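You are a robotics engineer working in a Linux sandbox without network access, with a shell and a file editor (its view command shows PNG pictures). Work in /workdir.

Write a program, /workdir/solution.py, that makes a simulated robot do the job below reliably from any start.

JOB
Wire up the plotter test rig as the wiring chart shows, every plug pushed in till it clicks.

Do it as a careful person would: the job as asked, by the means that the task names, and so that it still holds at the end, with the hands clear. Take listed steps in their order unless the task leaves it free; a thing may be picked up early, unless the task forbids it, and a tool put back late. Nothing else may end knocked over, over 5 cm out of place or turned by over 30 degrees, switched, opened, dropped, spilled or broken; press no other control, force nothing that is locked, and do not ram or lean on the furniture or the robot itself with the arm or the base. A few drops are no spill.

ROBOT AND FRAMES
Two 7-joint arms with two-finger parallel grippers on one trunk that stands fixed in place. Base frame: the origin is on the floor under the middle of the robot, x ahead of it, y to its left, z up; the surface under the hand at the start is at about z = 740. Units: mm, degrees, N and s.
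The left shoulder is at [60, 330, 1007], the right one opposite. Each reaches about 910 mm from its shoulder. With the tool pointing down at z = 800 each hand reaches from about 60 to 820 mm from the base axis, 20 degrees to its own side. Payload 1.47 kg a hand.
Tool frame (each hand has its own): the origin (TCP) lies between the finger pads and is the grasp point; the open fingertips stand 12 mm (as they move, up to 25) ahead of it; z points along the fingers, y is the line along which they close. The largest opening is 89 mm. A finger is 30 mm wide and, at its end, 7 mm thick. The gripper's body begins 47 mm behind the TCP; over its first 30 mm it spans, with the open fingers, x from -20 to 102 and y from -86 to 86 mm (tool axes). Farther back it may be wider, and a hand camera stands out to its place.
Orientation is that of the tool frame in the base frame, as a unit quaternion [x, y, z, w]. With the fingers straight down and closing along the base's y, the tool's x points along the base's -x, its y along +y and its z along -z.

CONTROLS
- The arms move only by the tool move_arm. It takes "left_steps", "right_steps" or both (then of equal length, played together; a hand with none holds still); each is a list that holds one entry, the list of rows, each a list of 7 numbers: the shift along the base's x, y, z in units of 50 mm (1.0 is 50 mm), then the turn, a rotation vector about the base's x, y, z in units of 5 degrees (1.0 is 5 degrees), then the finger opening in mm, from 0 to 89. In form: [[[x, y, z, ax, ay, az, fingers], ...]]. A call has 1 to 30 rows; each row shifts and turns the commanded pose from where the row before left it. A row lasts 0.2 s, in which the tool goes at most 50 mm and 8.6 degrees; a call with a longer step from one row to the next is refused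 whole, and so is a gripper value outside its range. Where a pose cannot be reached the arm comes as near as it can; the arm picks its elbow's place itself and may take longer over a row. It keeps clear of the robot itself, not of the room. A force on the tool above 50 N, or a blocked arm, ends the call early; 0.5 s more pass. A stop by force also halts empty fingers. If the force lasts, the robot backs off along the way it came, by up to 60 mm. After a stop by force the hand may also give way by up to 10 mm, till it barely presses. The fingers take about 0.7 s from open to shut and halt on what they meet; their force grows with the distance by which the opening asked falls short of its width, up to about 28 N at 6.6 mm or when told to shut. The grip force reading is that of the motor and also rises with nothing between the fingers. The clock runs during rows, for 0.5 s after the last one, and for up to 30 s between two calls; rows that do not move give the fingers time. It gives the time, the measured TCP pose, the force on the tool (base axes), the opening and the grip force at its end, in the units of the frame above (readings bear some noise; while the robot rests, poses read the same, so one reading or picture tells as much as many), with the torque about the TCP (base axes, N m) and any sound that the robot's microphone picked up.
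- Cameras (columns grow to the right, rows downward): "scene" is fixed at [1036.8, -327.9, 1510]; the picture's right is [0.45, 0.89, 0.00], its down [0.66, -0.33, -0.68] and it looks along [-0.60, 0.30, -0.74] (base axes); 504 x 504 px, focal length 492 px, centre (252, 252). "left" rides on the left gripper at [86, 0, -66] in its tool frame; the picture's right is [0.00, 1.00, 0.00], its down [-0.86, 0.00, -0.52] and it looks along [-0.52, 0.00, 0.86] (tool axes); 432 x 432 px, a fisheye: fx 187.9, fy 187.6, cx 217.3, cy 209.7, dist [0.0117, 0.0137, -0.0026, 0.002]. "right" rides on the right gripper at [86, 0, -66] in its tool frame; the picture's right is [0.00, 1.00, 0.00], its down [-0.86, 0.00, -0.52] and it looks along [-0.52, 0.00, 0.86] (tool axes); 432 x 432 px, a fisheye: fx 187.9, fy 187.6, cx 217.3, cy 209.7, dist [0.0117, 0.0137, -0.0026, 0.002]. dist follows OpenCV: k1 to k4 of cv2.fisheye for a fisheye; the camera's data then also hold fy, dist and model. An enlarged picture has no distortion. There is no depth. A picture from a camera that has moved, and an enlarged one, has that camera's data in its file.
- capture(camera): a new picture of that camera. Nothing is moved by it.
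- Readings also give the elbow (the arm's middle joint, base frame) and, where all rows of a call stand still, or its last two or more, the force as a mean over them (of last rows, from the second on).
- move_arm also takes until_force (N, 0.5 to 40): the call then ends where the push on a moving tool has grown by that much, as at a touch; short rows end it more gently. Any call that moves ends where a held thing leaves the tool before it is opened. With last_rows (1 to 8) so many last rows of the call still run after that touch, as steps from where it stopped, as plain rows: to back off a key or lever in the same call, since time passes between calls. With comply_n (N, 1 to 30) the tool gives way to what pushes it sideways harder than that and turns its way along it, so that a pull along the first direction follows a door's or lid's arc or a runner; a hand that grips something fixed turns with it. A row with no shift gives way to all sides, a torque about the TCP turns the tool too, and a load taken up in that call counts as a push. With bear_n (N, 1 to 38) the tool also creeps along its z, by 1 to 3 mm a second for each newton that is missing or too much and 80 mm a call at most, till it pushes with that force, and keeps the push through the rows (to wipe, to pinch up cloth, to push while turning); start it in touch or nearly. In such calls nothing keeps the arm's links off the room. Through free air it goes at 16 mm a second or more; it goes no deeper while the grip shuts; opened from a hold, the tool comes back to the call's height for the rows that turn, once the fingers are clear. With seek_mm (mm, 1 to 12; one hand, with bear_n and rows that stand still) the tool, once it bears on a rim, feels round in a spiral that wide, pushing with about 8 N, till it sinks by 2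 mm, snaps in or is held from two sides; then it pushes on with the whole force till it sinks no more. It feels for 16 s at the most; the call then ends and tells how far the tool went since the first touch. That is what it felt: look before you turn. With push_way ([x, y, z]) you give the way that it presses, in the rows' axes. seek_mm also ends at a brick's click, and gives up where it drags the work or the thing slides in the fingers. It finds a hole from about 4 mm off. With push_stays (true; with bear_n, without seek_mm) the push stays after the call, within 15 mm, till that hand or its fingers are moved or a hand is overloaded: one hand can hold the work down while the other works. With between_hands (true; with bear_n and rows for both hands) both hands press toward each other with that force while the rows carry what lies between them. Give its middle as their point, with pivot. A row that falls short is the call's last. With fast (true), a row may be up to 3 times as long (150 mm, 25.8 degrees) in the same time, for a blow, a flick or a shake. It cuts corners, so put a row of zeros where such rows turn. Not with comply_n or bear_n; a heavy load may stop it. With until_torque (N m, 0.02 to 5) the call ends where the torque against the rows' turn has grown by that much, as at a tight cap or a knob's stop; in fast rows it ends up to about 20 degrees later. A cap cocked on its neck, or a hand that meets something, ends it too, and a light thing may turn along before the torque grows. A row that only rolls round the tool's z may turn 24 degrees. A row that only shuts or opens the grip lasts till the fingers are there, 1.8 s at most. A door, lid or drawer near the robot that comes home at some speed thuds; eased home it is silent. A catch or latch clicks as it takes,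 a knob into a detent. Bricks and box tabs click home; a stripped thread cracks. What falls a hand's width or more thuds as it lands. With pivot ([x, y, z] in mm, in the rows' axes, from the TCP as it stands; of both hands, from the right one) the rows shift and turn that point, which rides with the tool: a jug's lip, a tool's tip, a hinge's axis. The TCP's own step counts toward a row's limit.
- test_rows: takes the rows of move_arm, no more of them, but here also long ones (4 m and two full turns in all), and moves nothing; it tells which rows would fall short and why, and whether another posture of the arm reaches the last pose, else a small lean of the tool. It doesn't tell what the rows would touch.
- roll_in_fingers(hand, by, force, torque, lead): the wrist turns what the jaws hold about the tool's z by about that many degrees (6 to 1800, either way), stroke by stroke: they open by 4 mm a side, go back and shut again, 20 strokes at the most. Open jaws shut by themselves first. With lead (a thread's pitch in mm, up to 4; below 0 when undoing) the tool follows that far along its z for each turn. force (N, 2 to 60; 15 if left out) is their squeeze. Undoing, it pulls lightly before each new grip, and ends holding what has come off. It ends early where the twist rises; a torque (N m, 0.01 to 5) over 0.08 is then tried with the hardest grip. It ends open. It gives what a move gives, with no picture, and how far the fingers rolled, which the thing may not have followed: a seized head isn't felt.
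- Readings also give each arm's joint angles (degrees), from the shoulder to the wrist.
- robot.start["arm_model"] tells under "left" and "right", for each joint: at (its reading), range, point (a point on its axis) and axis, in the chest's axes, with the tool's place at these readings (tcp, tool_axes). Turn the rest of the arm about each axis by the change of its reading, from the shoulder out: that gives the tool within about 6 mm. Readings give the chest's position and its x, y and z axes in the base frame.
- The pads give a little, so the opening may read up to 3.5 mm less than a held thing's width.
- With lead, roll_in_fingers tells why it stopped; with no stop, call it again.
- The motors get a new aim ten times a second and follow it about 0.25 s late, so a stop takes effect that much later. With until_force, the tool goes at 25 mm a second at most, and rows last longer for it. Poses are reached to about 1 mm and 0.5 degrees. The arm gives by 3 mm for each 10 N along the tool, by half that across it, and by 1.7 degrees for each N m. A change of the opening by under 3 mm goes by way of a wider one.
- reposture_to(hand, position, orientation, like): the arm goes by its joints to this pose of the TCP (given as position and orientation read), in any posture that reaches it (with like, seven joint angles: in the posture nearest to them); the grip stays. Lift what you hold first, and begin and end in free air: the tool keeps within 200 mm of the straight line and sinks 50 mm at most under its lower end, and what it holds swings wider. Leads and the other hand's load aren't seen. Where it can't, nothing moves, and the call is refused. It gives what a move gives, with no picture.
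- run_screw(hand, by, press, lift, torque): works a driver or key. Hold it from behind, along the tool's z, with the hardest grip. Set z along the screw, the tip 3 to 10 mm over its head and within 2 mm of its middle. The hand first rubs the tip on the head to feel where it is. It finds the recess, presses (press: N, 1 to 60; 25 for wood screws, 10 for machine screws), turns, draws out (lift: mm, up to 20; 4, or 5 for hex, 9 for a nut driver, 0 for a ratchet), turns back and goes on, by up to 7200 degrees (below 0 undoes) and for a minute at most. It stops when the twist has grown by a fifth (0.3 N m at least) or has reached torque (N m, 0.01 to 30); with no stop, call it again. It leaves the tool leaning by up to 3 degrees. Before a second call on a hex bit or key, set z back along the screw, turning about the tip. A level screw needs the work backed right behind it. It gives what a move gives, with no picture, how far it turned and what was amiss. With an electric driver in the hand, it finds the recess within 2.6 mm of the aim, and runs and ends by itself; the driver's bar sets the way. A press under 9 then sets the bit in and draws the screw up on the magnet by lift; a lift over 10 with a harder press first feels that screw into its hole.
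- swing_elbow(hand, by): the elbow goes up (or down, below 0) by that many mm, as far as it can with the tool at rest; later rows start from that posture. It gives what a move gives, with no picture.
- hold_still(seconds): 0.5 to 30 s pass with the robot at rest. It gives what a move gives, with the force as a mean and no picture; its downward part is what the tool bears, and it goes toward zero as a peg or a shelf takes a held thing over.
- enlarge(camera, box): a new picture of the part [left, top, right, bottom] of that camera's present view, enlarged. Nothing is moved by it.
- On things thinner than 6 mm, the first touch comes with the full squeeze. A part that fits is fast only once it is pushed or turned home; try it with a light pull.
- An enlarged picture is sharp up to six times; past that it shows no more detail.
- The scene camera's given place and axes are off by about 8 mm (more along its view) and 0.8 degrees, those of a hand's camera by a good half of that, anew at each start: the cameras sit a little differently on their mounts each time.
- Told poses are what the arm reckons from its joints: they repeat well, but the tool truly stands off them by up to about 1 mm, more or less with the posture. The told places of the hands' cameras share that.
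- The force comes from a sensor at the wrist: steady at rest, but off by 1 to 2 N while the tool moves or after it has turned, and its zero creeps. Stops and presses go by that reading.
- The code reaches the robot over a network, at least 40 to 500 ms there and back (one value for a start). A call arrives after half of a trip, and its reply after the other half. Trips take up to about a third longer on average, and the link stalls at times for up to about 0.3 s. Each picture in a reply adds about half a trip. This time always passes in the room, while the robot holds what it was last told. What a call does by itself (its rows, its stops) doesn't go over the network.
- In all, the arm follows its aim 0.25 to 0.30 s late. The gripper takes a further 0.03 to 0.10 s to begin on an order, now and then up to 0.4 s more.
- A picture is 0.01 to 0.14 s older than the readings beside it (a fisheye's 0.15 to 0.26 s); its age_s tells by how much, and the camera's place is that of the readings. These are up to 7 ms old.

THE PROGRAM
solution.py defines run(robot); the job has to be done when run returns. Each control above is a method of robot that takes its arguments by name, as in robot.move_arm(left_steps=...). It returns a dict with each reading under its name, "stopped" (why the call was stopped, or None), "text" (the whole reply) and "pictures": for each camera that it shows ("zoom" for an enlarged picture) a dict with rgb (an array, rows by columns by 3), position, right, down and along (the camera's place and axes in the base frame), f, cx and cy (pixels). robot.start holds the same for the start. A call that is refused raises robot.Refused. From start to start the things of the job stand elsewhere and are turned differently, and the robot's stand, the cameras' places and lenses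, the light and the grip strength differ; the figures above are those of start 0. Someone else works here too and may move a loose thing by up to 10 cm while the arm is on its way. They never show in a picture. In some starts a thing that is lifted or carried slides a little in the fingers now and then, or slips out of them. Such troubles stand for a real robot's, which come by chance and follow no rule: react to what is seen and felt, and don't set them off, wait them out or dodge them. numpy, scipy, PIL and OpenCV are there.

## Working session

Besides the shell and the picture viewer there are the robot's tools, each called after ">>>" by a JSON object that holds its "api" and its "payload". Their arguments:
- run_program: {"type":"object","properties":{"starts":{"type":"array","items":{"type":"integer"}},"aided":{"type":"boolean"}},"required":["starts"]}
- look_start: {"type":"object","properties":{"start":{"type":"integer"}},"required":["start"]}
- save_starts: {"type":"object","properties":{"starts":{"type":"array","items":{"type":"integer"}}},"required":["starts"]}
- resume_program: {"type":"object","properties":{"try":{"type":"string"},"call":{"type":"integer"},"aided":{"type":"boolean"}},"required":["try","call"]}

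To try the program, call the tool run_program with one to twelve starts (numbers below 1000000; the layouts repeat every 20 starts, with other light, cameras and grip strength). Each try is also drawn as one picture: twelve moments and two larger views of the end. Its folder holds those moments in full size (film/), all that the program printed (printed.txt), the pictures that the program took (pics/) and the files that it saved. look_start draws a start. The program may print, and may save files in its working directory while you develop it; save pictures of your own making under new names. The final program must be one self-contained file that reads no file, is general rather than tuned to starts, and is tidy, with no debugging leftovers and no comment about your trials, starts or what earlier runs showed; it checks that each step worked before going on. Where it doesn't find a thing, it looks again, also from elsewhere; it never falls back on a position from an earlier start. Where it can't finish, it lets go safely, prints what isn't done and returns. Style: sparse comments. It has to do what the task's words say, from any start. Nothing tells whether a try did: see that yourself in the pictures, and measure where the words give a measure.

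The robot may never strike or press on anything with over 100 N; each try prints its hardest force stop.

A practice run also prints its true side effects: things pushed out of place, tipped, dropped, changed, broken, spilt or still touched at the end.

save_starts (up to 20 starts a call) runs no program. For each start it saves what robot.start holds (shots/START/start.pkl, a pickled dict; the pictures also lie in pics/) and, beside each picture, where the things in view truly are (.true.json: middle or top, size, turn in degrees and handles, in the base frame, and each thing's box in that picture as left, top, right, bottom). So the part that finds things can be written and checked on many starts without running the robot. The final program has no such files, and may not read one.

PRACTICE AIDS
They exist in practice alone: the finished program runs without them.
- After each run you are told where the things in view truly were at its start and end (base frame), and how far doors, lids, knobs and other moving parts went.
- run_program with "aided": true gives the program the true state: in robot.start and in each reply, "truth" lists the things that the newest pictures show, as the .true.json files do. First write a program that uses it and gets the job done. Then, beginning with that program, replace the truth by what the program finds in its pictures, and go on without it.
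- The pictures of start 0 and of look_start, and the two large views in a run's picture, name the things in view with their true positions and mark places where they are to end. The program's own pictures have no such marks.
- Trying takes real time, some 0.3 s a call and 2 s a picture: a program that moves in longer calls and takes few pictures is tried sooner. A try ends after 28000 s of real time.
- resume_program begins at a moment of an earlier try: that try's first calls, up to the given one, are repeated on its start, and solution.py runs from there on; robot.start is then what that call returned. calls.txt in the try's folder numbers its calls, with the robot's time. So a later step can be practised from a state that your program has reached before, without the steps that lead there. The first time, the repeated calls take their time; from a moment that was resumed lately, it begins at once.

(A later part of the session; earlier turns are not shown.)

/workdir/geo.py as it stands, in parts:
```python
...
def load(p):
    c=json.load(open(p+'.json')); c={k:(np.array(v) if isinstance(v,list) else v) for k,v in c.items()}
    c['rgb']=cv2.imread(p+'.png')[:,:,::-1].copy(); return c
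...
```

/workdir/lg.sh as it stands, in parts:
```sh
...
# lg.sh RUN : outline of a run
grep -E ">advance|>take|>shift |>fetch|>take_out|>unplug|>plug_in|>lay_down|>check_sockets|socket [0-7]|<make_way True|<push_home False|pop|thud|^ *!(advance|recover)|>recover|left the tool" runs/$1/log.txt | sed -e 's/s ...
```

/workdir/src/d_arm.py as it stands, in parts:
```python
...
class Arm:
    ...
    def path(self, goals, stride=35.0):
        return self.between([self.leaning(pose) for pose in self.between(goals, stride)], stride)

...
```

>>> {"api": "run_program", "payload": {"starts": [210,211,212,213,214,215,216,217,218,219,224,229]}}

```text
start 210: the program ran to its end; ended at 651 s after 452 calls; force stops 0; side effects: none; picture: runs/041_start210/film.png
truly, at the start (base frame, mm): yellow lead middle [606.0, -91.0, 744.0]; yellow plug middle [577.0, 36.0, 746.0], turned 1.0 degrees; yellow plug middle [643.0, 32.0, 746.0], turned -3.0 degrees; blue lead middle [350.0, -63.0, 743.0]; blue plug middle [340.0, 67.0, 746.0], turned -10.0 degrees; blue plug middle [404.0, 54.0, 746.0], turned -11.0 degrees; red lead middle [700.0, -127.0, 744.0]; red plug middle [743.0, -13.0, 746.0], turned -39.0 degrees; red plug middle [803.0, -39.0, 746.0], turned -35.0 degrees; green lead middle [428.0, -64.0, 744.0]; green plug middle [457.0, 61.0, 746.0], turned -25.0 degrees; green plug middle [516.0, 32.0, 746.0], turned -27.0 degrees; wiring chart middle [559.0, 292.0, 873.0], turned 1.0 degrees
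truly, at the end (base frame, mm): yellow lead middle [449.0, -22.0, 758.0]; yellow plug middle [400.0, 101.0, 778.0], turned -1.0 degrees; yellow plug middle [485.0, 101.0, 778.0], turned 0.0 degrees; blue lead middle [650.0, -10.0, 758.0]; blue plug middle [526.0, 101.0, 779.0], turned 1.0 degrees; blue plug middle [779.0, 101.0, 778.0], turned -4.0 degrees; red lead middle [435.0, -10.0, 759.0]; red plug middle [310.0, 101.0, 778.0], turned 1.0 degrees; red plug middle [564.0, 101.0, 778.0], turned -2.0 degrees; green lead middle [647.0, -22.0, 759.0]; green plug middle [605.0, 101.0, 778.0], turned -1.0 degrees; green plug middle [690.0, 101.0, 778.0], turned -1.0 degrees; wiring chart middle [559.0, 292.0, 873.0], turned 1.0 degrees
seated [0, 1, 2, 3, 4, 5, 6, 7] t 651

start 211: the program ran to its end; ended at 613 s after 434 calls; force stops 0; side effects: none; picture: runs/041_start211/film.png
truly, at the start (base frame, mm): yellow lead middle [589.0, -196.0, 743.0]; yellow plug middle [593.0, -76.0, 746.0], turned -20.0 degrees; yellow plug middle [661.0, -78.0, 746.0], turned -22.0 degrees; blue lead middle [393.0, -141.0, 743.0]; blue plug middle [333.0, -25.0, 746.0], turned 13.0 degrees; blue plug middle [398.0, -11.0, 746.0], turned 12.0 degrees; red lead middle [725.0, -111.0, 743.0]; red plug middle [659.0, 7.0, 746.0], turned 2.0 degrees; red plug middle [725.0, 9.0, 746.0], turned 2.0 degrees; green lead middle [499.0, -167.0, 744.0]; green plug middle [467.0, -33.0, 746.0], turned 1.0 degrees; green plug middle [533.0, -50.0, 746.0], turned 2.0 degrees; wiring chart middle [537.0, 240.0, 873.0], turned 0.0 degrees
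truly, at the end (base frame, mm): yellow lead middle [447.0, -72.0, 759.0]; yellow plug middle [400.0, 51.0, 779.0], turned 0.0 degrees; yellow plug middle [485.0, 51.0, 778.0], turned -1.0 degrees; blue lead middle [651.0, -59.0, 757.0]; blue plug middle [525.0, 51.0, 778.0], turned 1.0 degrees; blue plug middle [779.0, 51.0, 778.0], turned -3.0 degrees; red lead middle [448.0, -58.0, 759.0]; red plug middle [310.0, 51.0, 779.0], turned 1.0 degrees; red plug middle [565.0, 51.0, 778.0], turned -1.0 degrees; green lead middle [642.0, -72.0, 759.0]; green plug middle [605.0, 51.0, 778.0], turned -1.0 degrees; green plug middle [690.0, 51.0, 778.0], turned -1.0 degrees; wiring chart middle [537.0, 240.0, 873.0], turned 0.0 degrees
seated [0, 1, 2, 3, 4, 5, 6, 7] t 613

start 212: the program ran to its end; ended at 662 s after 470 calls; force stops 0; side effects: none; picture: runs/041_start212/film.png
truly, at the start (base frame, mm): yellow lead middle [730.0, -47.0, 743.0]; yellow plug middle [672.0, 56.0, 746.0], turned 30.0 degrees; yellow plug middle [729.0, 89.0, 746.0], turned 30.0 degrees; blue lead middle [386.0, -67.0, 743.0]; blue plug middle [380.0, 62.0, 746.0], turned -12.0 degrees; blue plug middle [445.0, 49.0, 746.0], turned -12.0 degrees; red lead middle [809.0, -136.0, 743.0]; red plug middle [784.0, -9.0, 746.0], turned -3.0 degrees; red plug middle [850.0, -13.0, 746.0], turned -3.0 degrees; green lead middle [538.0, -125.0, 743.0]; green plug middle [510.0, 1.0, 746.0], turned -2.0 degrees; green plug middle [576.0, -1.0, 746.0], turned -2.0 degrees; wiring chart middle [566.0, 287.0, 873.0], turned 0.0 degrees
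truly, at the end (base frame, mm): yellow lead middle [470.0, -19.0, 759.0]; yellow plug middle [450.0, 101.0, 778.0], turned 0.0 degrees; yellow plug middle [535.0, 101.0, 778.0], turned 0.0 degrees; blue lead middle [701.0, -9.0, 757.0]; blue plug middle [575.0, 101.0, 778.0], turned 1.0 degrees; blue plug middle [829.0, 101.0, 778.0], turned -3.0 degrees; red lead middle [486.0, -9.0, 758.0]; red plug middle [360.0, 101.0, 778.0], turned 1.0 degrees; red plug middle [615.0, 101.0, 778.0], turned -1.0 degrees; green lead middle [697.0, -22.0, 759.0]; green plug middle [655.0, 101.0, 779.0], turned -1.0 degrees; green plug middle [740.0, 101.0, 778.0], turned -2.0 degrees; wiring chart middle [566.0, 287.0, 873.0], turned 0.0 degrees
seated [0, 1, 2, 3, 4, 5, 6, 7] t 662

start 213: the program ran to its end; ended at 634 s after 444 calls; force stops 0; side effects: none; picture: runs/041_start213/film.png
truly, at the start (base frame, mm): yellow lead middle [672.0, -90.0, 743.0]; yellow plug middle [626.0, 31.0, 746.0], turned 6.0 degrees; yellow plug middle [692.0, 38.0, 746.0], turned 6.0 degrees; blue lead middle [421.0, -82.0, 743.0]; blue plug middle [391.0, 43.0, 746.0], turned -1.0 degrees; blue plug middle [457.0, 42.0, 746.0], turned -1.0 degrees; red lead middle [846.0, -99.0, 743.0]; red plug middle [794.0, 19.0, 746.0], turned 9.0 degrees; red plug middle [859.0, 30.0, 746.0], turned 9.0 degrees; green lead middle [555.0, -129.0, 743.0]; green plug middle [486.0, -19.0, 746.0], turned 17.0 degrees; green plug middle [549.0, 0.0, 746.0], turned 17.0 degrees; wiring chart middle [595.0, 292.0, 873.0], turned 0.0 degrees
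truly, at the end (base frame, mm): yellow lead middle [498.0, -22.0, 760.0]; yellow plug middle [450.0, 101.0, 779.0], turned 0.0 degrees; yellow plug middle [535.0, 101.0, 778.0], turned 0.0 degrees; blue lead middle [700.0, -10.0, 758.0]; blue plug middle [575.0, 101.0, 778.0], turned 1.0 degrees; blue plug middle [828.0, 101.0, 778.0], turned -5.0 degrees; red lead middle [488.0, -9.0, 760.0]; red plug middle [360.0, 101.0, 779.0], turned 1.0 degrees; red plug middle [615.0, 101.0, 778.0], turned -1.0 degrees; green lead middle [695.0, -22.0, 759.0]; green plug middle [655.0, 101.0, 779.0], turned -1.0 degrees; green plug middle [739.0, 101.0, 779.0], turned -2.0 degrees; wiring chart middle [595.0, 292.0, 873.0], turned 0.0 degrees
seated [0, 1, 2, 3, 4, 5, 6, 7] t 634

start 214: the program ran to its end; ended at 599 s after 466 calls; force stops 0; side effects: none; picture: runs/041_start214/film.png
truly, at the start (base frame, mm): yellow lead middle [578.0, -155.0, 744.0]; yellow plug middle [557.0, -23.0, 747.0], turned -4.0 degrees; yellow plug middle [632.0, -39.0, 747.0], turned -8.0 degrees; blue lead middle [389.0, -93.0, 744.0]; blue plug middle [308.0, 13.0, 747.0], turned 27.0 degrees; blue plug middle [369.0, 30.0, 747.0], turned 24.0 degrees; red lead middle [605.0, -70.0, 743.0]; red plug middle [627.0, 57.0, 746.0], turned -22.0 degrees; red plug middle [688.0, 31.0, 746.0], turned -23.0 degrees; green lead middle [402.0, -46.0, 744.0]; green plug middle [429.0, 80.0, 746.0], turned -26.0 degrees; green plug middle [489.0, 51.0, 746.0], turned -27.0 degrees; wiring chart middle [546.0, 291.0, 873.0], turned 0.0 degrees
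truly, at the end (base frame, mm): yellow lead middle [449.0, -21.0, 760.0]; yellow plug middle [400.0, 101.0, 779.0], turned 0.0 degrees; yellow plug middle [485.0, 101.0, 778.0], turned 0.0 degrees; blue lead middle [651.0, -9.0, 756.0]; blue plug middle [526.0, 101.0, 778.0], turned 2.0 degrees; blue plug middle [779.0, 101.0, 778.0], turned -3.0 degrees; red lead middle [437.0, -8.0, 756.0]; red plug middle [311.0, 101.0, 779.0], turned 1.0 degrees; red plug middle [565.0, 101.0, 778.0], turned -1.0 degrees; green lead middle [640.0, -22.0, 759.0]; green plug middle [605.0, 101.0, 778.0], turned 0.0 degrees; green plug middle [690.0, 101.0, 778.0], turned 0.0 degrees; wiring chart middle [546.0, 291.0, 873.0], turned 0.0 degrees
Trying again: the plug has slid too far in the fingers.
seated [0, 1, 2, 3, 4, 5, 6, 7] t 599

start 215: the program ran to its end; ended at 491 s after 398 calls; force stops 0; side effects: none; picture: runs/041_start215/film.png
truly, at the start (base frame, mm): yellow lead middle [603.0, -88.0, 743.0]; yellow plug middle [585.0, 40.0, 746.0], turned -7.0 degrees; yellow plug middle [651.0, 32.0, 746.0], turned -7.0 degrees; blue lead middle [367.0, -185.0, 742.0]; blue plug middle [318.0, -65.0, 746.0], turned 7.0 degrees; blue plug middle [384.0, -57.0, 746.0], turned 7.0 degrees; red lead middle [704.0, -164.0, 743.0]; red plug middle [700.0, -35.0, 746.0], turned -13.0 degrees; red plug middle [764.0, -49.0, 746.0], turned -13.0 degrees; green lead middle [393.0, -66.0, 744.0]; green plug middle [363.0, 59.0, 746.0], turned 1.0 degrees; green plug middle [429.0, 60.0, 746.0], turned 0.0 degrees; wiring chart middle [468.0, 301.0, 873.0], turned 1.0 degrees; contour slice middle [987.0, -119.0, 745.0], turned 0.0 degrees
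truly, at the end (base frame, mm): yellow lead middle [448.0, -22.0, 759.0]; yellow plug middle [400.0, 101.0, 778.0], turned 0.0 degrees; yellow plug middle [485.0, 101.0, 778.0], turned 0.0 degrees; blue lead middle [654.0, -9.0, 758.0]; blue plug middle [525.0, 101.0, 779.0], turned 1.0 degrees; blue plug middle [780.0, 101.0, 778.0], turned 0.0 degrees; red lead middle [438.0, -9.0, 759.0]; red plug middle [310.0, 101.0, 779.0], turned 1.0 degrees; red plug middle [565.0, 101.0, 778.0], turned -1.0 degrees; green lead middle [645.0, -22.0, 759.0]; green plug middle [605.0, 101.0, 779.0], turned 0.0 degrees; green plug middle [690.0, 101.0, 778.0], turned -1.0 degrees; wiring chart middle [468.0, 301.0, 873.0], turned 1.0 degrees
truly, parts that move: hand granulator crank turns from 0 (shut) to 360 (open) degrees: 0 at the start, 0 to 0 on the way, 0 at the end
seated [0, 1, 2, 3, 4, 5, 6, 7] t 491

start 216: the program ran to its end; ended at 600 s after 424 calls; force stops 0; side effects: none; picture: runs/041_start216/film.png
truly, at the start (base frame, mm): yellow lead middle [658.0, -76.0, 743.0]; yellow plug middle [644.0, 53.0, 746.0], turned -9.0 degrees; yellow plug middle [709.0, 43.0, 746.0], turned -9.0 degrees; blue lead middle [351.0, -79.0, 743.0]; blue plug middle [341.0, 50.0, 746.0], turned -10.0 degrees; blue plug middle [406.0, 39.0, 746.0], turned -10.0 degrees; red lead middle [832.0, -143.0, 743.0]; red plug middle [783.0, -23.0, 746.0], turned 8.0 degrees; red plug middle [848.0, -15.0, 746.0], turned 8.0 degrees; green lead middle [561.0, -139.0, 743.0]; green plug middle [513.0, -19.0, 746.0], turned 7.0 degrees; green plug middle [578.0, -11.0, 746.0], turned 7.0 degrees; wiring chart middle [604.0, 291.0, 873.0], turned -1.0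 degrees
truly, at the end (base frame, mm): yellow lead middle [498.0, -22.0, 760.0]; yellow plug middle [450.0, 101.0, 779.0], turned 0.0 degrees; yellow plug middle [535.0, 101.0, 779.0], turned 0.0 degrees; blue lead middle [701.0, -9.0, 757.0]; blue plug middle [575.0, 101.0, 778.0], turned 1.0 degrees; blue plug middle [829.0, 101.0, 778.0], turned -3.0 degrees; red lead middle [486.0, -9.0, 759.0]; red plug middle [360.0, 101.0, 778.0], turned 0.0 degrees; red plug middle [615.0, 101.0, 778.0], turned -1.0 degrees; green lead middle [692.0, -21.0, 759.0]; green plug middle [655.0, 101.0, 778.0], turned 0.0 degrees; green plug middle [739.0, 101.0, 778.0], turned -2.0 degrees; wiring chart middle [604.0, 291.0, 873.0], turned -1.0 degrees
seated [0, 1, 2, 3, 4, 5, 6, 7] t 600

start 217: the program ran to its end; ended at 722 s after 510 calls; force stops 0; side effects: none; picture: runs/041_start217/film.png
truly, at the start (base frame, mm): yellow lead middle [491.0, -211.0, 743.0]; yellow plug middle [475.0, -82.0, 747.0], turned -8.0 degrees; yellow plug middle [540.0, -91.0, 746.0], turned -8.0 degrees; blue lead middle [369.0, -164.0, 744.0]; blue plug middle [329.0, -27.0, 746.0], turned 4.0 degrees; blue plug middle [388.0, -53.0, 747.0], turned 13.0 degrees; red lead middle [759.0, -130.0, 743.0]; red plug middle [707.0, -11.0, 746.0], turned 9.0 degrees; red plug middle [772.0, -1.0, 746.0], turned 9.0 degrees; green lead middle [468.0, -102.0, 743.0]; green plug middle [469.0, 25.0, 746.0], turned -15.0 degrees; green plug middle [534.0, 11.0, 746.0], turned -16.0 degrees; wiring chart middle [536.0, 235.0, 873.0], turned 0.0 degrees
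truly, at the end (base frame, mm): yellow lead middle [451.0, -71.0, 759.0]; yellow plug middle [400.0, 51.0, 778.0], turned 0.0 degrees; yellow plug middle [485.0, 51.0, 778.0], turned 0.0 degrees; blue lead middle [652.0, -59.0, 757.0]; blue plug middle [525.0, 51.0, 778.0], turned 1.0 degrees; blue plug middle [779.0, 51.0, 778.0], turned -2.0 degrees; red lead middle [439.0, -59.0, 758.0]; red plug middle [310.0, 51.0, 778.0], turned 1.0 degrees; red plug middle [564.0, 51.0, 778.0], turned -2.0 degrees; green lead middle [644.0, -72.0, 759.0]; green plug middle [605.0, 51.0, 779.0], turned 0.0 degrees; green plug middle [689.0, 51.0, 779.0], turned -2.0 degrees; wiring chart middle [536.0, 235.0, 873.0], turned 0.0 degrees
truly, parts that move: hand granulator crank turns from 0 (shut) to 360 (open) degrees: 0 at the start, 0 to 0 on the way, 0 at the end
Trying again: the fingers closed to 22 mm, not 16.
seated [0, 1, 2, 3, 4, 5, 6, 7] t 722

start 218: the program ran to its end; ended at 588 s after 445 calls; force stops 0; side effects: none; picture: runs/041_start218/film.png
truly, at the start (base frame, mm): yellow lead middle [733.0, -60.0, 743.0]; yellow plug middle [648.0, 38.0, 746.0], turned 25.0 degrees; yellow plug middle [707.0, 66.0, 746.0], turned 26.0 degrees; blue lead middle [466.0, -127.0, 744.0]; blue plug middle [377.0, -33.0, 746.0], turned 30.0 degrees; blue plug middle [435.0, -1.0, 746.0], turned 28.0 degrees; red lead middle [734.0, -139.0, 745.0]; red plug middle [777.0, -16.0, 747.0], turned -36.0 degrees; red plug middle [832.0, -55.0, 747.0], turned -34.0 degrees; green lead middle [560.0, -131.0, 743.0]; green plug middle [528.0, -8.0, 746.0], turned 0.0 degrees; green plug middle [594.0, -3.0, 746.0], turned -1.0 degrees; wiring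 chart middle [585.0, 286.0, 873.0], turned 0.0 degrees
truly, at the end (base frame, mm): yellow lead middle [498.0, -22.0, 759.0]; yellow plug middle [450.0, 101.0, 779.0], turned 0.0 degrees; yellow plug middle [535.0, 101.0, 778.0], turned 0.0 degrees; blue lead middle [704.0, -9.0, 757.0]; blue plug middle [575.0, 101.0, 778.0], turned 2.0 degrees; blue plug middle [830.0, 101.0, 778.0], turned 0.0 degrees; red lead middle [488.0, -9.0, 759.0]; red plug middle [360.0, 101.0, 779.0], turned 1.0 degrees; red plug middle [615.0, 101.0, 778.0], turned -1.0 degrees; green lead middle [693.0, -21.0, 758.0]; green plug middle [655.0, 101.0, 778.0], turned 0.0 degrees; green plug middle [740.0, 101.0, 778.0], turned -1.0 degrees; wiring chart middle [585.0, 286.0, 873.0], turned 0.0 degrees
seated [0, 1, 2, 3, 4, 5, 6, 7] t 588

start 219: the program ran to its end; ended at 535 s after 387 calls; force stops 0; side effects: none; picture: runs/041_start219/film.png
truly, at the start (base frame, mm): yellow lead middle [689.0, -64.0, 743.0]; yellow plug middle [622.0, 36.0, 746.0], turned 32.0 degrees; yellow plug middle [678.0, 71.0, 746.0], turned 32.0 degrees; blue lead middle [348.0, -90.0, 743.0]; blue plug middle [282.0, 22.0, 746.0], turned 16.0 degrees; blue plug middle [345.0, 40.0, 746.0], turned 16.0 degrees; red lead middle [774.0, -155.0, 743.0]; red plug middle [746.0, -28.0, 746.0], turned -2.0 degrees; red plug middle [812.0, -31.0, 746.0], turned -2.0 degrees; green lead middle [476.0, -133.0, 743.0]; green plug middle [452.0, -5.0, 746.0], turned -4.0 degrees; green plug middle [518.0, -10.0, 746.0], turned -4.0 degrees; wiring chart middle [545.0, 292.0, 873.0], turned 0.0 degrees
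truly, at the end (base frame, mm): yellow lead middle [423.0, -20.0, 759.0]; yellow plug middle [400.0, 101.0, 779.0], turned 0.0 degrees; yellow plug middle [485.0, 101.0, 778.0], turned 0.0 degrees; blue lead middle [652.0, -9.0, 757.0]; blue plug middle [525.0, 101.0, 778.0], turned 1.0 degrees; blue plug middle [780.0, 101.0, 778.0], turned -2.0 degrees; red lead middle [438.0, -9.0, 759.0]; red plug middle [311.0, 101.0, 779.0], turned 1.0 degrees; red plug middle [565.0, 101.0, 778.0], turned -1.0 degrees; green lead middle [648.0, -22.0, 758.0]; green plug middle [605.0, 101.0, 778.0], turned 0.0 degrees; green plug middle [690.0, 101.0, 778.0], turned 0.0 degrees; wiring chart middle [545.0, 292.0, 873.0], turned 0.0 degrees
seated [0, 1, 2, 3, 4, 5, 6, 7] t 535

start 224: the program ran to its end; ended at 613 s after 429 calls; force stops 0; side effects: none; picture: runs/041_start224/film.png
truly, at the start (base frame, mm): yellow lead middle [666.0, -185.0, 744.0]; yellow plug middle [576.0, -94.0, 747.0], turned 28.0 degrees; yellow plug middle [632.0, -59.0, 747.0], turned 30.0 degrees; blue lead middle [286.0, -174.0, 743.0]; blue plug middle [320.0, -49.0, 746.0], turned -30.0 degrees; blue plug middle [377.0, -82.0, 746.0], turned -30.0 degrees; red lead middle [662.0, -160.0, 744.0]; red plug middle [714.0, -41.0, 746.0], turned -39.0 degrees; red plug middle [767.0, -84.0, 746.0], turned -38.0 degrees; green lead middle [402.0, -136.0, 743.0]; green plug middle [437.0, -9.0, 746.0], turned -36.0 degrees; green plug middle [491.0, -48.0, 746.0], turned -36.0 degrees; wiring chart middle [530.0, 245.0, 873.0], turned 1.0 degrees
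truly, at the end (base frame, mm): yellow lead middle [449.0, -72.0, 760.0]; yellow plug middle [400.0, 51.0, 778.0], turned 0.0 degrees; yellow plug middle [485.0, 51.0, 779.0], turned 0.0 degrees; blue lead middle [653.0, -59.0, 757.0]; blue plug middle [525.0, 51.0, 778.0], turned 1.0 degrees; blue plug middle [780.0, 51.0, 778.0], turned -2.0 degrees; red lead middle [437.0, -59.0, 759.0]; red plug middle [310.0, 51.0, 779.0], turned 1.0 degrees; red plug middle [565.0, 51.0, 778.0], turned -2.0 degrees; green lead middle [658.0, -72.0, 759.0]; green plug middle [605.0, 51.0, 778.0], turned 0.0 degrees; green plug middle [690.0, 51.0, 778.0], turned -1.0 degrees; wiring chart middle [530.0, 245.0, 873.0], turned 1.0 degrees
seated [0, 1, 2, 3, 4, 5, 6, 7] t 613

start 229: the program ran to its end; ended at 1629 s after 1193 calls; force stops 0; side effects: rig yellow lead a on the floor; rig yellow lead b on the floor; picture: runs/041_start229/film.png
truly, at the start (base frame, mm): yellow lead middle [752.0, 11.0, 744.0]; yellow plug middle [654.0, 95.0, 746.0], turned 35.0 degrees; yellow plug middle [708.0, 133.0, 746.0], turned 35.0 degrees; blue lead middle [407.0, -89.0, 742.0]; blue plug middle [376.0, 37.0, 746.0], turned -1.0 degrees; blue plug middle [442.0, 36.0, 746.0], turned -1.0 degrees; red lead middle [773.0, -35.0, 744.0]; red plug middle [799.0, 93.0, 747.0], turned -26.0 degrees; red plug middle [858.0, 62.0, 746.0], turned -27.0 degrees; green lead middle [532.0, -19.0, 743.0]; green plug middle [539.0, 110.0, 746.0], turned -18.0 degrees; green plug middle [602.0, 90.0, 746.0], turned -18.0 degrees; wiring chart middle [593.0, 393.0, 873.0], turned 1.0 degrees; hand granulator crank middle [750.0, 677.0, 988.0], turned to 0.0 degrees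 (shut 0.0, open 360.0)
truly, at the end (base frame, mm): yellow lead middle [393.0, -371.0, 6.0]; yellow plug middle [477.0, -283.0, 6.0], turned -40.0 degrees; yellow plug middle [448.0, -254.0, 6.0], turned -33.0 degrees; blue lead middle [695.0, 139.0, 765.0]; blue plug middle [829.0, 201.0, 778.0], turned 177.0 degrees; blue plug middle [575.0, 201.0, 778.0], turned -179.0 degrees; red lead middle [489.0, 91.0, 758.0]; red plug middle [360.0, 201.0, 779.0], turned 0.0 degrees; red plug middle [615.0, 201.0, 778.0], turned 0.0 degrees; green lead middle [693.0, 77.0, 759.0]; green plug middle [655.0, 200.0, 778.0], turned -1.0 degrees; green plug middle [739.0, 201.0, 778.0], turned -2.0 degrees
truly, parts that move: hand granulator crank turns from 0 (shut) to 360 (open) degrees: 0 at the start, 0 to 0 on the way, 0 at the end
Trying again: the blue plug cannot be gripped where it lies.
Trying again: the blue plug is no longer where it was seen.
Trying again: the fingers closed to 8 mm, not 4.
Trying again: the fingers closed to 16 mm, not 4.
Trying again: the yellow lead is no longer where it was seen.
Trying again: the yellow lead cannot be gripped where it lies.
Trying again: the yellow lead cannot be gripped where it lies.
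Trying again: the yellow lead cannot be gripped where it lies.
Trying again: the yellow lead cannot be gripped where it lies.
Trying again: the yellow lead cannot be gripped where it lies.
Trying again: the yellow lead cannot be gripped where it lies.
Trying again: the yellow lead cannot be gripped where it lies.
Trying again: the yellow lead cannot be gripped where it lies.
Trying again: the yellow lead cannot be gripped where it lies.
Trying again: the yellow lead cannot be gripped where it lies.
Trying again: the yellow lead cannot be gripped where it lies.
Trying again: the yellow lead cannot be gripped where it lies.
Trying again: the yellow lead cannot be gripped where it lies.
Trying again: the yellow lead cannot be gripped where it lies.
Trying again: the yellow lead cannot be gripped where it lies.
Trying again: the yellow lead cannot be gripped where it lies.
Trying again: the yellow lead cannot be gripped where it lies.
Trying again: the yellow lead cannot be gripped where it lies.
Not fully plugged in: yellow
seated [1, 2, 3, 4, 6, 7] t 1628
```

```bash
cd /workdir; grep -v "enlarge\|fits\|close_look\|checked_plugs" runs/041_start229/log.txt | grep "^ *>fetch\|^ *>shift\b\|^ *>take \|^ *>hoist\|^  *!advance\|^ *>lay_down\|>plug_in\|>take_out\|>advance\|>unplug\|>hover\|thud" | sed 's/^ *//; s/ F \[[^]]*\]//; s/ el \[[^]]*\]//; s/ o[0-9]* h\[[^]]*\]//; s/>take .*/take/' | cut -c1-90 | tr '\n' ' ' | sed 's/>advance/\n/g' | cut -c1-330 | head -34
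```

```text
 [blue] >fetch [blue] >hover [blue, G(left [ 449.3 -129.2  764.7] [-13.   0.  -0.] sp114)] >hoist [273.85] 
 [blue] >fetch [blue] >hover [blue, G(right [521.6  23.1 768.3] [235.1 -20.   -0. ] sp103)] >hoist [241.32] 
 [blue] take >hover [blue, G(left [386.1 -18.5 766.7] [82.6  0.  -0. ] sp239)] >plug_in [1] >unplug [1, 7] >plug_in [7] 
 [blue] take >hover [blue, G(left [528.1  90.  770.2] [89.  0. -0.] sp190)] !advance the blue plug cannot be gripped where it lies 
 [blue] >shift [blue] take >hover [blue, G(left [511.2  90.7 766.2] [89.  0. -0.] sp205)] >lay_down [] 
 [blue] take >hover [blue, G(left [523.9 129.5 770.2] [96.4  0.  -0. ] sp211)] !advance the blue plug is no longer where it was seen 
 [blue] >take_out [7] >unplug [7, 7] >lay_down [] 
 [blue] >fetch [blue] >hover [blue, G(left [497.   99.  764.7] [57.3  0.  -0. ] sp222)] !advance the fingers closed to 8 mm, not 4 
 [blue] >fetch [blue] >hover [blue, G(right [472.2 124.8 768.3] [ 50. -20.  -0.] sp100)] !advance the fingers closed to 16 mm, not 4 
 [blue] >fetch [blue] >hover [blue, G(right [518.8  81.2 768.3] [ 41.7 -20.   -0. ] sp94)] >hoist [279.91] 
 [blue] take >hover [blue, G(left [508.4  49.  770.2] [-94.8   0.   -0. ] sp187)] >plug_in [1] >unplug [1, 7] >plug_in [7] 
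 [blue] take >hover [blue, G(left [589.9   5.1 766.7] [116.6   0.   -0. ] sp94)] >plug_in [1] 
 [green] take >hover [green, G(left [668.5  50.4 766.7] [-43.9   0.   -0. ] sp46)] >plug_in [3] >unplug [3, 6] >plug_in [6] 
 [green] >shift [green] >take_out [6] >unplug [6, 6] >lay_down [] 
 [green] take >hover [green, G(left [676.3  32.5 766.7] [ 6.4  0.  -0. ] sp32)] >plug_in [3] >unplug [3, 6] >plug_in [6] 
 [green] >shift [green] >take_out [6] >unplug [6, 6] >lay_down [] 
 [green] >fetch [green] >hover [green, G(left [ 614.8 -113.3  764.7] [-105.    0.   -0.] sp6)] >hoist [269.91] 
 [green] take >hover [green, G(left [389.1 102.4 766.7] [89.6  0.  -0. ] sp316)] >plug_in [3] >unplug [3, 6] >plug_in [6] 
 [green] take >hover [green, G(left [406.9  24.8 766.7] [94.7  0.  -0. ] sp254)] >plug_in [3] 
 [red] >fetch [red] >hover [red, G(right [ 724.6 -106.3  764.7] [49.  0. -0.] sp15)] >hoist [240.73] 
 [red] take >hover [red, G(left [344.5  23.3 766.7] [97.2  0.  -0. ] sp298)] >plug_in [2] 
 [red] take >hover [red, G(left [351.8 -45.9 767.9] [94.9  5.  -0. ] sp228)] >plug_in [4] 
 [yellow] >fetch [yellow] >hover [yellow, G(left [751.2 -96.4 768.6] [ 17.8 -40.   -0. ] sp5)] !advance the yellow lead is no longer where it was seen 
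 [yellow] >fetch [yellow] >hover [yellow, G(right [ 724.9 -109.8  764.7] [18.3  0.  -0. ] sp16)] >hoist [242.91] #801 t1265 r n21 [328.9, -540.3, 1080.0] g 80.1   thud  
 [yellow] >fetch [yellow] >shift [yellow] !advance the yellow lead cannot be gripped where it lies 
 [yellow] >fetch [yellow] >shift [yellow] !advance the yellow lead cannot be gripped where it lies 
 [yellow] >fetch [yellow] >shift [yellow] !advance the yellow lead cannot be gripped where it lies 
 [yellow] >fetch [yellow] >shift [yellow] !advance the yellow lead cannot be gripped where it lies 
 [yellow] >fetch [yellow] >shift [yellow] !advance the yellow lead cannot be gripped where it lies 
 [yellow] >fetch [yellow] >shift [yellow] !advance the yellow lead cannot be gripped where it lies 
 [yellow] >fetch [yellow] >shift [yellow] !advance the yellow lead cannot be gripped where it lies 
 [yellow] >fetch [yellow] >shift [yellow] !advance the yellow lead cannot be gripped where it lies 
 [yellow] >fetch [yellow] >shift [yellow] !advance the yellow lead cannot be gripped where it lies 
```

View /workdir/runs/041_start229/film.png

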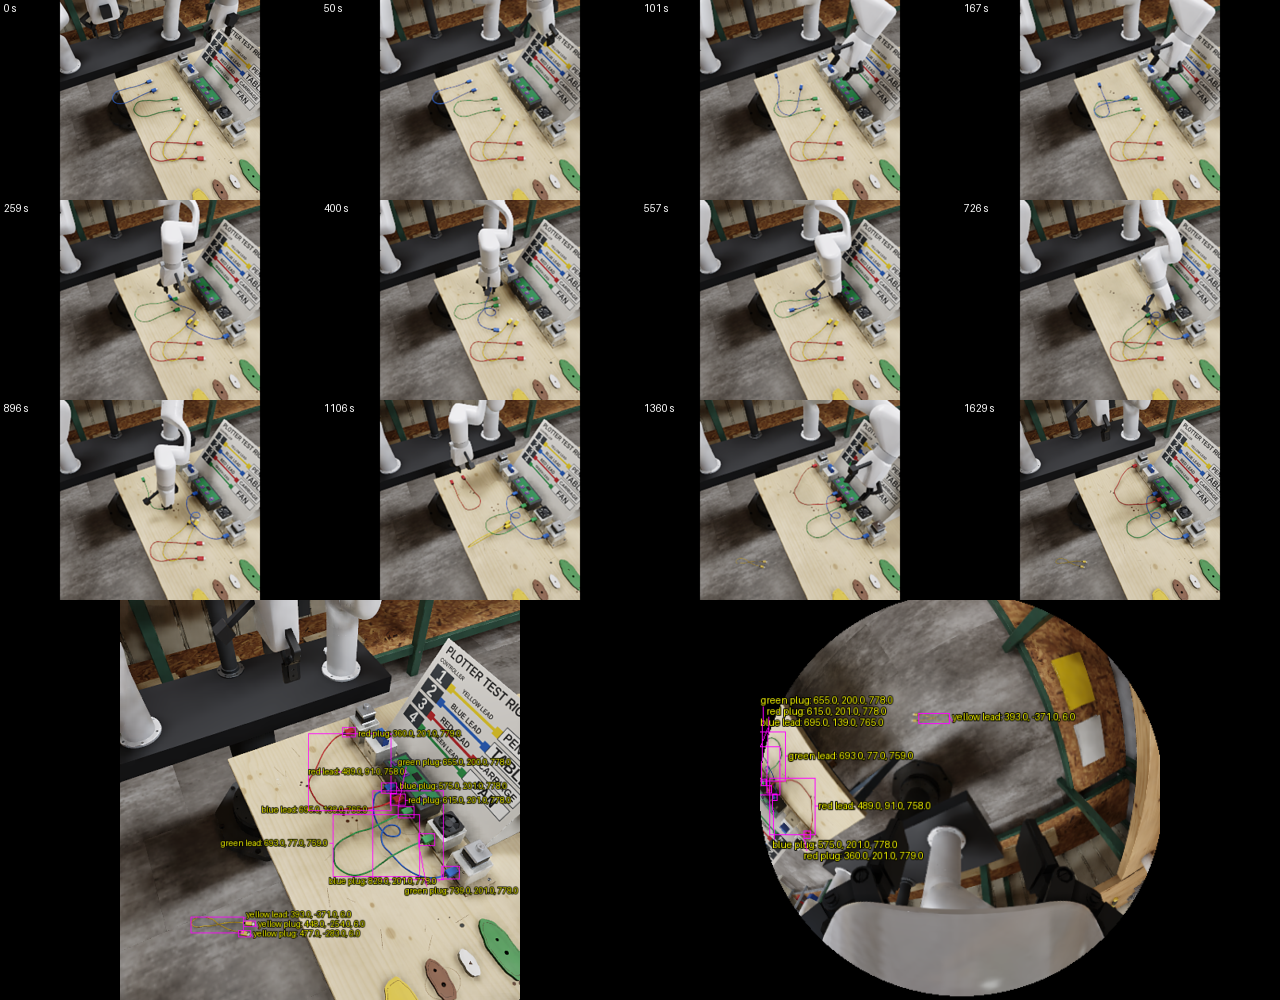

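```bash
cd /workdir && grep -n "#801" -B24 -A1 runs/041_start229/log.txt | grep -v "enlarge\|fits" | cut -c1-170; ls runs/041_start229/pics | grep png | awk -F_ '$1>=1020 && $1<=1200' | tr '\n' ' ' | cut -c1-1500; cat mont.py | head -30
```

```text
1396-      >plugging_grip [yellow, P([688.8  98.  751.2] [ 0.   0.  13.8]), 0]
1397-      >rearrange [yellow, True]
1398-        >fetch [yellow]
1399-          >hover [yellow, G(right [ 724.9 -109.8  764.7] [18.3  0.  -0. ] o32 h[-0.   0.  22.4] sp16)]
1400-            #782 t1216 l n14 [328.9, 439.8, 1131.0] F [-0.4, -0.4, -0.3] g 88.9     el [-70, 466, 1238]
1401-            #783 t1221 r n19 [724.5, -110.6, 834.4] F [0.1, 0.3, 0.4] g 39.5     el [340, -292, 1099]
1403-          >close_on [yellow, G(right [ 724.9 -109.8  764.7] [18.3  0.  -0. ] o32 h[-0.   0.  22.4] sp16), 1]
1404-            #786 t1225 r n3 [724.8, -108.7, 784.6] F [0.1, 0.0, 1.0] g 32.5     el [345, -294, 1085]
1405-            #787 t1226 r n1 [724.8, -109.6, 783.7] F [-0.1, 0.4, 0.7] g 32.5     el [345, -297, 1086]
1406-            #788 t1228 r n1 [725.3, -110.1, 785.0] F [-0.4, 0.2, 0.4] g 32.5     el [345, -295, 1085]
1407-            #789 t1229 r n5 [724.4, -109.9, 765.0] F [0.5, 0.2, 0.6] g 32.5 ['until_force']    el [347, -295, 1077]
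1408-            #790 t1231 r n1 [724.5, -109.9, 765.0] F [0.3, -0.4, 0.2] g 2.8     el [347, -294, 1075]
1409-          >hoist [242.91]
1410-            #791 t1238 r n30 [601.2, -19.8, 1064.2] F [0.4, -0.4, -0.5] g 2.8     el [273, -284, 1210]
1411-            #792 t1242 r n17 [333.4, 15.4, 1064.4] F [0.0, -0.2, -0.4] g 2.8     el [220, -390, 1250]
1412-            #793 t1245 r n10 [333.5, 15.6, 1064.6] F [0.2, 0.0, 0.1] g 2.8     el [220, -390, 1250]
1413-            #794 t1251 r n25 [539.1, 15.8, 797.3] F [0.0, 0.1, -0.2] g 2.8     el [328, -340, 1136]
1414-            >set_down [P([540.3  14.6 766.4] [127.6 127.    0. ])]
1415-              #795 t1252 r n2 [540.3, 14.5, 786.4] F [0.1, -0.1, 0.1] g 2.8     el [330, -339, 1133]
1416-              #796 t1254 r n6 [540.8, 14.7, 765.1] F [0.3, -0.2, 0.5] g 2.8 ['until_force'] stopped in row 6 (right hand): the force on the tool changed by as much a
1417-              #797 t1255 r n1 [540.7, 14.5, 766.9] F [0.0, 0.1, 0.3] g 2.8     el [333, -336, 1126]
1418-              >let_go [right]
1419-                #799 t1258 r n3 [540.1, 14.0, 812.4] F [-0.1, -0.2, -0.4] g 12.9     el [322, -339, 1147]
1420:                #801 t1265 r n21 [328.9, -540.3, 1080.0] F [0.0, 0.3, 0.2] g 80.1   thud  el [-74, -516, 1197]
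1421-        <fetch True
1022_zoom.png 1023_zoom.png 1024_zoom.png 1025_zoom.png 1029_zoom.png 1030_zoom.png 1031_zoom.png 1032_zoom.png 1035_zoom.png 1036_zoom.png 1037_zoom.png 1038_zoom.png 1039_zoom.png 1040_zoom.png 1043_zoom.png 1044_zoom.png 1045_zoom.png 1046_zoom.png 1051_zoom.png 1052_zoom.png 1053_zoom.png 1054_zoom.png 1057_zoom.png 1058_zoom.png 1059_zoom.png 1060_zoom.png 1061_zoom.png 1062_zoom.png 1065_zoom.png 1066_zoom.png 1067_zoom.png 1068_zoom.png 1072_zoom.png 1073_zoom.png 1074_zoom.png 1075_zoom.png 1078_zoom.png 1079_zoom.png 1080_zoom.png 1081_zoom.png 1082_zoom.png 1083_zoom.png 1086_zoom.png 1087_zoom.png 1088_zoom.png 1089_zoom.png 1093_zoom.png 1094_zoom.png 1095_zoom.png 1096_zoom.png 1099_zoom.png 1100_zoom.png 1101_zoom.png 1102_zoom.png 1103_zoom.png 1104_zoom.png 1107_zoom.png 1108_zoom.png 1109_zoom.png 1110_zoom.png 1114_zoom.png 1115_zoom.png 1116_zoom.png 1117_zoom.png 1120_zoom.png 1121_zoom.png 1122_zoom.png 1123_zoom.png 1124_zoom.png 1125_zoom.png 1128_zoom.png 1129_zoom.png 1130_zoom.png 1131_zoom.png 1136_zoom.png 1137_zoom.png 1138_zoom.png 1139_zoom.png 1142_zoom.png 1143_zoom.png 1144_zoom.png 1145_zoom.png 1146_zoom.png 1147_zoom.png 1150_zoom.png 1151_zoom.png 1152_zoom.png 1153_zoom.png 1157_zoom.png 1158_zoom.png 1159_zoom.png 1160_zoom.png 1163_zoom.png 1164_zoom.png 1165_zoom.png 1166_zoom.png 1167_zoom.png 1168_zoom.png 1171_zoom.png 1172_zoom.png 1173_zoom.png 1174_zoom.png 1178_zoom.png 1179_zoom.png 1180_zoom.png 1181_zoom.png 1184_zoom.png 11
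import sys,cv2,numpy as np
def mont(files,out,cols,scale=1):
    ims=[cv2.imread(f) if isinstance(f,str) else f for f in files]
    h=max(i.shape[0] for i in ims);w=max(i.shape[1] for i in ims)
    rows=(len(ims)+cols-1)//cols
    M=np.zeros((rows*h,cols*w,3),np.uint8)
    for k,i in enumerate(ims):
        M[k//cols*h:k//cols*h+i.shape[0],k%cols*w:k%cols*w+i.shape[1]]=i
    if scale!=1: M=cv2.resize(M,None,fx=scale,fy=scale,interpolation=cv2.INTER_CUBIC if scale>1 else cv2.INTER_AREA)
    cv2.imwrite(out,M)
if __name__=='__main__':
    mont(sys.argv[4:],sys.argv[1],int(sys.argv[2]),float(sys.argv[3]))
```

```bash
cd /workdir && grep -n "^ *>advance\|^ *>hover\|>hoist" runs/041_start229/log.txt | sed -n '/red/,$p' | head -16 | cut -c1-120; ls runs/041_start229/pics | grep "png" | sed 's/_.*//' | sort -n | awk '$1>=690 && $1<=900' | tr '\n' ' '; python3 - <<'EOF'
import json,glob,os,numpy as np
for f in sorted(glob.glob('/workdir/runs/041_start229/pics/*.json'),key=lambda f:int(os.path.basename(f).split('_')[0])):
    n=int(os.path.basename(f).split('_')[0])
    if 860<=n<=1010:
        d=json.load(open(f)); print(n,np.round(d['position']).astype(int).tolist(),round(d['f']),end='; ')
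EOF
```

```text
1161:  >advance [red]
1185:          >hover [red, G(right [ 724.6 -106.3  764.7] [49.  0. -0.] o32 h[-0.   0.  22.4] sp15)]
1195:          >hoist [240.73]
1210:  >advance [red]
1237:        >hover [red, G(left [344.5  23.3 766.7] [97.2  0.  -0. ] o28 h[-11.    0.   20.2] sp298)]
1275:  >advance [red]
1296:        >hover [red, G(left [351.8 -45.9 767.9] [94.9  5.  -0. ] o28 h[-11.    0.   22.5] sp228)]
1333:  >advance [yellow]
1357:          >hover [yellow, G(left [751.2 -96.4 768.6] [ 17.8 -40.   -0. ] o32 h[-0.   0.  34.3] sp5)]
1368:  >advance [yellow]
1399:          >hover [yellow, G(right [ 724.9 -109.8  764.7] [18.3  0.  -0. ] o32 h[-0.   0.  22.4] sp16)]
1409:          >hoist [242.91]
1424:  >advance [yellow]
1460:  >advance [yellow]
1496:  >advance [yellow]
1532:  >advance [yellow]
691 693 705 715 716 717 718 719 720 722 724 729 748 749 750 751 752 753 755 757 761 763 773 781 782 783 784 785 786 788 791 793 803 811 812 813 814 815 816 818 820 823 828 829 830 831 832 833 835 837 839 841 845 865 866 867 868 869 870 873 874 875 876 880 881 882 883 886 887 888 889 890 892 895 896 897 898 865 [594, 143, 1072] 382; 866 [594, 143, 1072] 497; 867 [594, 143, 1072] 382; 868 [594, 143, 1072] 503; 869 [594, 143, 1072] 376; 870 [594, 143, 1072] 476; 873 [424, 146, 1072] 395; 874 [424, 146, 1072] 526; 875 [424, 146, 1072] 362; 876 [424, 146, 1072] 495; 880 [704, 144, 1072] 371; 881 [704, 144, 1072] 508; 882 [704, 144, 1072] 384; 883 [704, 144, 1072] 527; 886 [594, 144, 1072] 387; 887 [594, 144, 1072] 499; 888 [594, 144, 1072] 387; 889 [594, 144, 1072] 504; 890 [594, 144, 1072] 378; 892 [594, 144, 1072] 484; 895 [424, 144, 1072] 391; 896 [424, 144, 1072] 530; 897 [424, 144, 1072] 364; 898 [424, 144, 1072] 499; 902 [704, 142, 1072] 370; 903 [704, 142, 1072] 508;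 904 [704, 142, 1072] 380; 905 [704, 142, 1072] 524; 908 [594, 144, 1072] 392; 909 [594, 144, 1072] 499; 910 [594, 144, 1072] 382; 911 [594, 144, 1072] 504; 912 [594, 144, 1072] 375; 913 [594, 144, 1072] 476; 916 [424, 145, 1072] 393; 917 [424, 145, 1072] 526; 918 [424, 145, 1072] 362; 919 [424, 145, 1072] 494; 923 [704, 144, 1072] 372; 924 [704, 144, 1072] 508; 925 [704, 144, 1072] 387; 926 [704, 144, 1072] 527; 929 [593, 144, 1072] 385; 930 [593, 144, 1072] 502; 931 [593, 144, 1072] 388; 932 [593, 144, 1072] 504; 933 [593, 144, 1072] 382; 934 [593, 144, 1072] 481; 937 [424, 144, 1071] 390; 938 [424, 144, 1071] 524; 939 [424, 144, 1071] 361; 940 [424, 144, 1071] 496; 944 [704, 143, 1072] 371; 945 [704, 143, 1072] 510; 946 [704, 143, 1072] 383; 947 [704, 143, 1072] 525; 950 [594, 144, 1072] 387; 951 [594, 144, 1072] 499; 952 [594, 144, 1072] 387; 953 [594, 144, 1072] 504; 954 [594, 144, 1072] 375; 955 [594, 144, 1072] 484; 958 [425, 144, 1072] 390; 959 [425, 144, 1072] 524; 960 [425, 144, 1072] 361; 961 [425, 144, 1072] 496; 966 [704, 144, 1072] 371; 967 [704, 144, 1072] 510; 968 [704, 144, 1072] 383; 969 [704, 144, 1072] 525; 972 [593, 144, 1072] 392; 973 [593, 144, 1072] 499; 974 [593, 144, 1072] 387; 975 [593, 144, 1072] 504; 976 [593, 144, 1072] 375; 977 [593, 144, 1072] 484; 980 [424, 144, 1073] 394; 981 [424, 144, 1073] 530; 982 [424, 144, 1073] 364; 983 [424, 144, 1073] 496; 987 [703, 142, 1072] 370; 988 [703, 142, 1072] 504; 989 [703, 142, 1072] 378; 990 [703, 142, 1072] 523; 993 [594, 143, 1071] 385; 994 [594, 143, 1071] 494; 995 [594, 143, 1071] 383; 996 [594, 143, 1071] 503; 997 [594, 143, 1071] 378; 998 [594, 143, 1071] 480; 1001 [424, 145, 1073] 395; 1002 [424, 145, 1073] 531; 1003 [424, 145, 1073] 367; 1004 [424, 145, 1073] 500; 1008 [704, 144, 1072] 370; 1009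 [705, 144, 1072] 510; 1010 [705, 144, 1072] 383; 
```

```bash
cd /workdir && python3 - <<'EOF'
import json,glob,os,numpy as np
out=[]
for f in sorted(glob.glob('/workdir/runs/041_start229/pics/*.json'),key=lambda f:int(os.path.basename(f).split('_')[0])):
    n=int(os.path.basename(f).split('_')[0])
    if 660<=n<=866:
        d=json.load(open(f)); p=np.round(d['position']).astype(int).tolist()
        out.append(f"{n}"+("" if p[2]>1060 and abs(p[0]-594)<5 else str(p)))
print(' '.join(out))
EOF
```

```text
670[700, 61, 834] 679 680 681 682 683 684 686 688 691[493, 33, 903] 693[493, 33, 903] 705[653, 72, 866] 715 716 717 718 719 720 722 724 729[788, -165, 901] 748 749 750 751 752 753 755 757 761[431, 35, 902] 763[431, 35, 902] 773[614, 72, 867] 781 782 783 784 785 786 788 791[450, -38, 896] 793[450, -38, 896] 803[358, 65, 860] 811 812 813 814 815 816 818 820 823[743, -76, 929] 828 829 830 831 832 833 835 837 839 841 845[752, -194, 900] 865 866
```

```bash
cd /workdir && P=runs/041_start229/pics; python3 mont.py v/a.png 4 0.75 $P/717_zoom.png $P/719_zoom.png $P/729_zoom.png $P/750_zoom.png $P/752_zoom.png $P/830_zoom.png $P/832_zoom.png $P/845_zoom.png; python3 - <<'EOF'
import cv2
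a=cv2.imread('/workdir/runs/041_start229/film/'+sorted(__import__('os').listdir('/workdir/runs/041_start229/film'))[9])
print(a.shape)
b=cv2.imread('/workdir/runs/041_start229/film/'+sorted(__import__('os').listdir('/workdir/runs/041_start229/film'))[8])
import numpy as np
cv2.imwrite('/workdir/v/b.png',cv2.resize(np.hstack([b[150:470,100:440],a[150:470,100:440]]),None,fx=1.8,fy=1.8,interpolation=cv2.INTER_CUBIC))
EOF
```

```text
(400, 640, 3)
```

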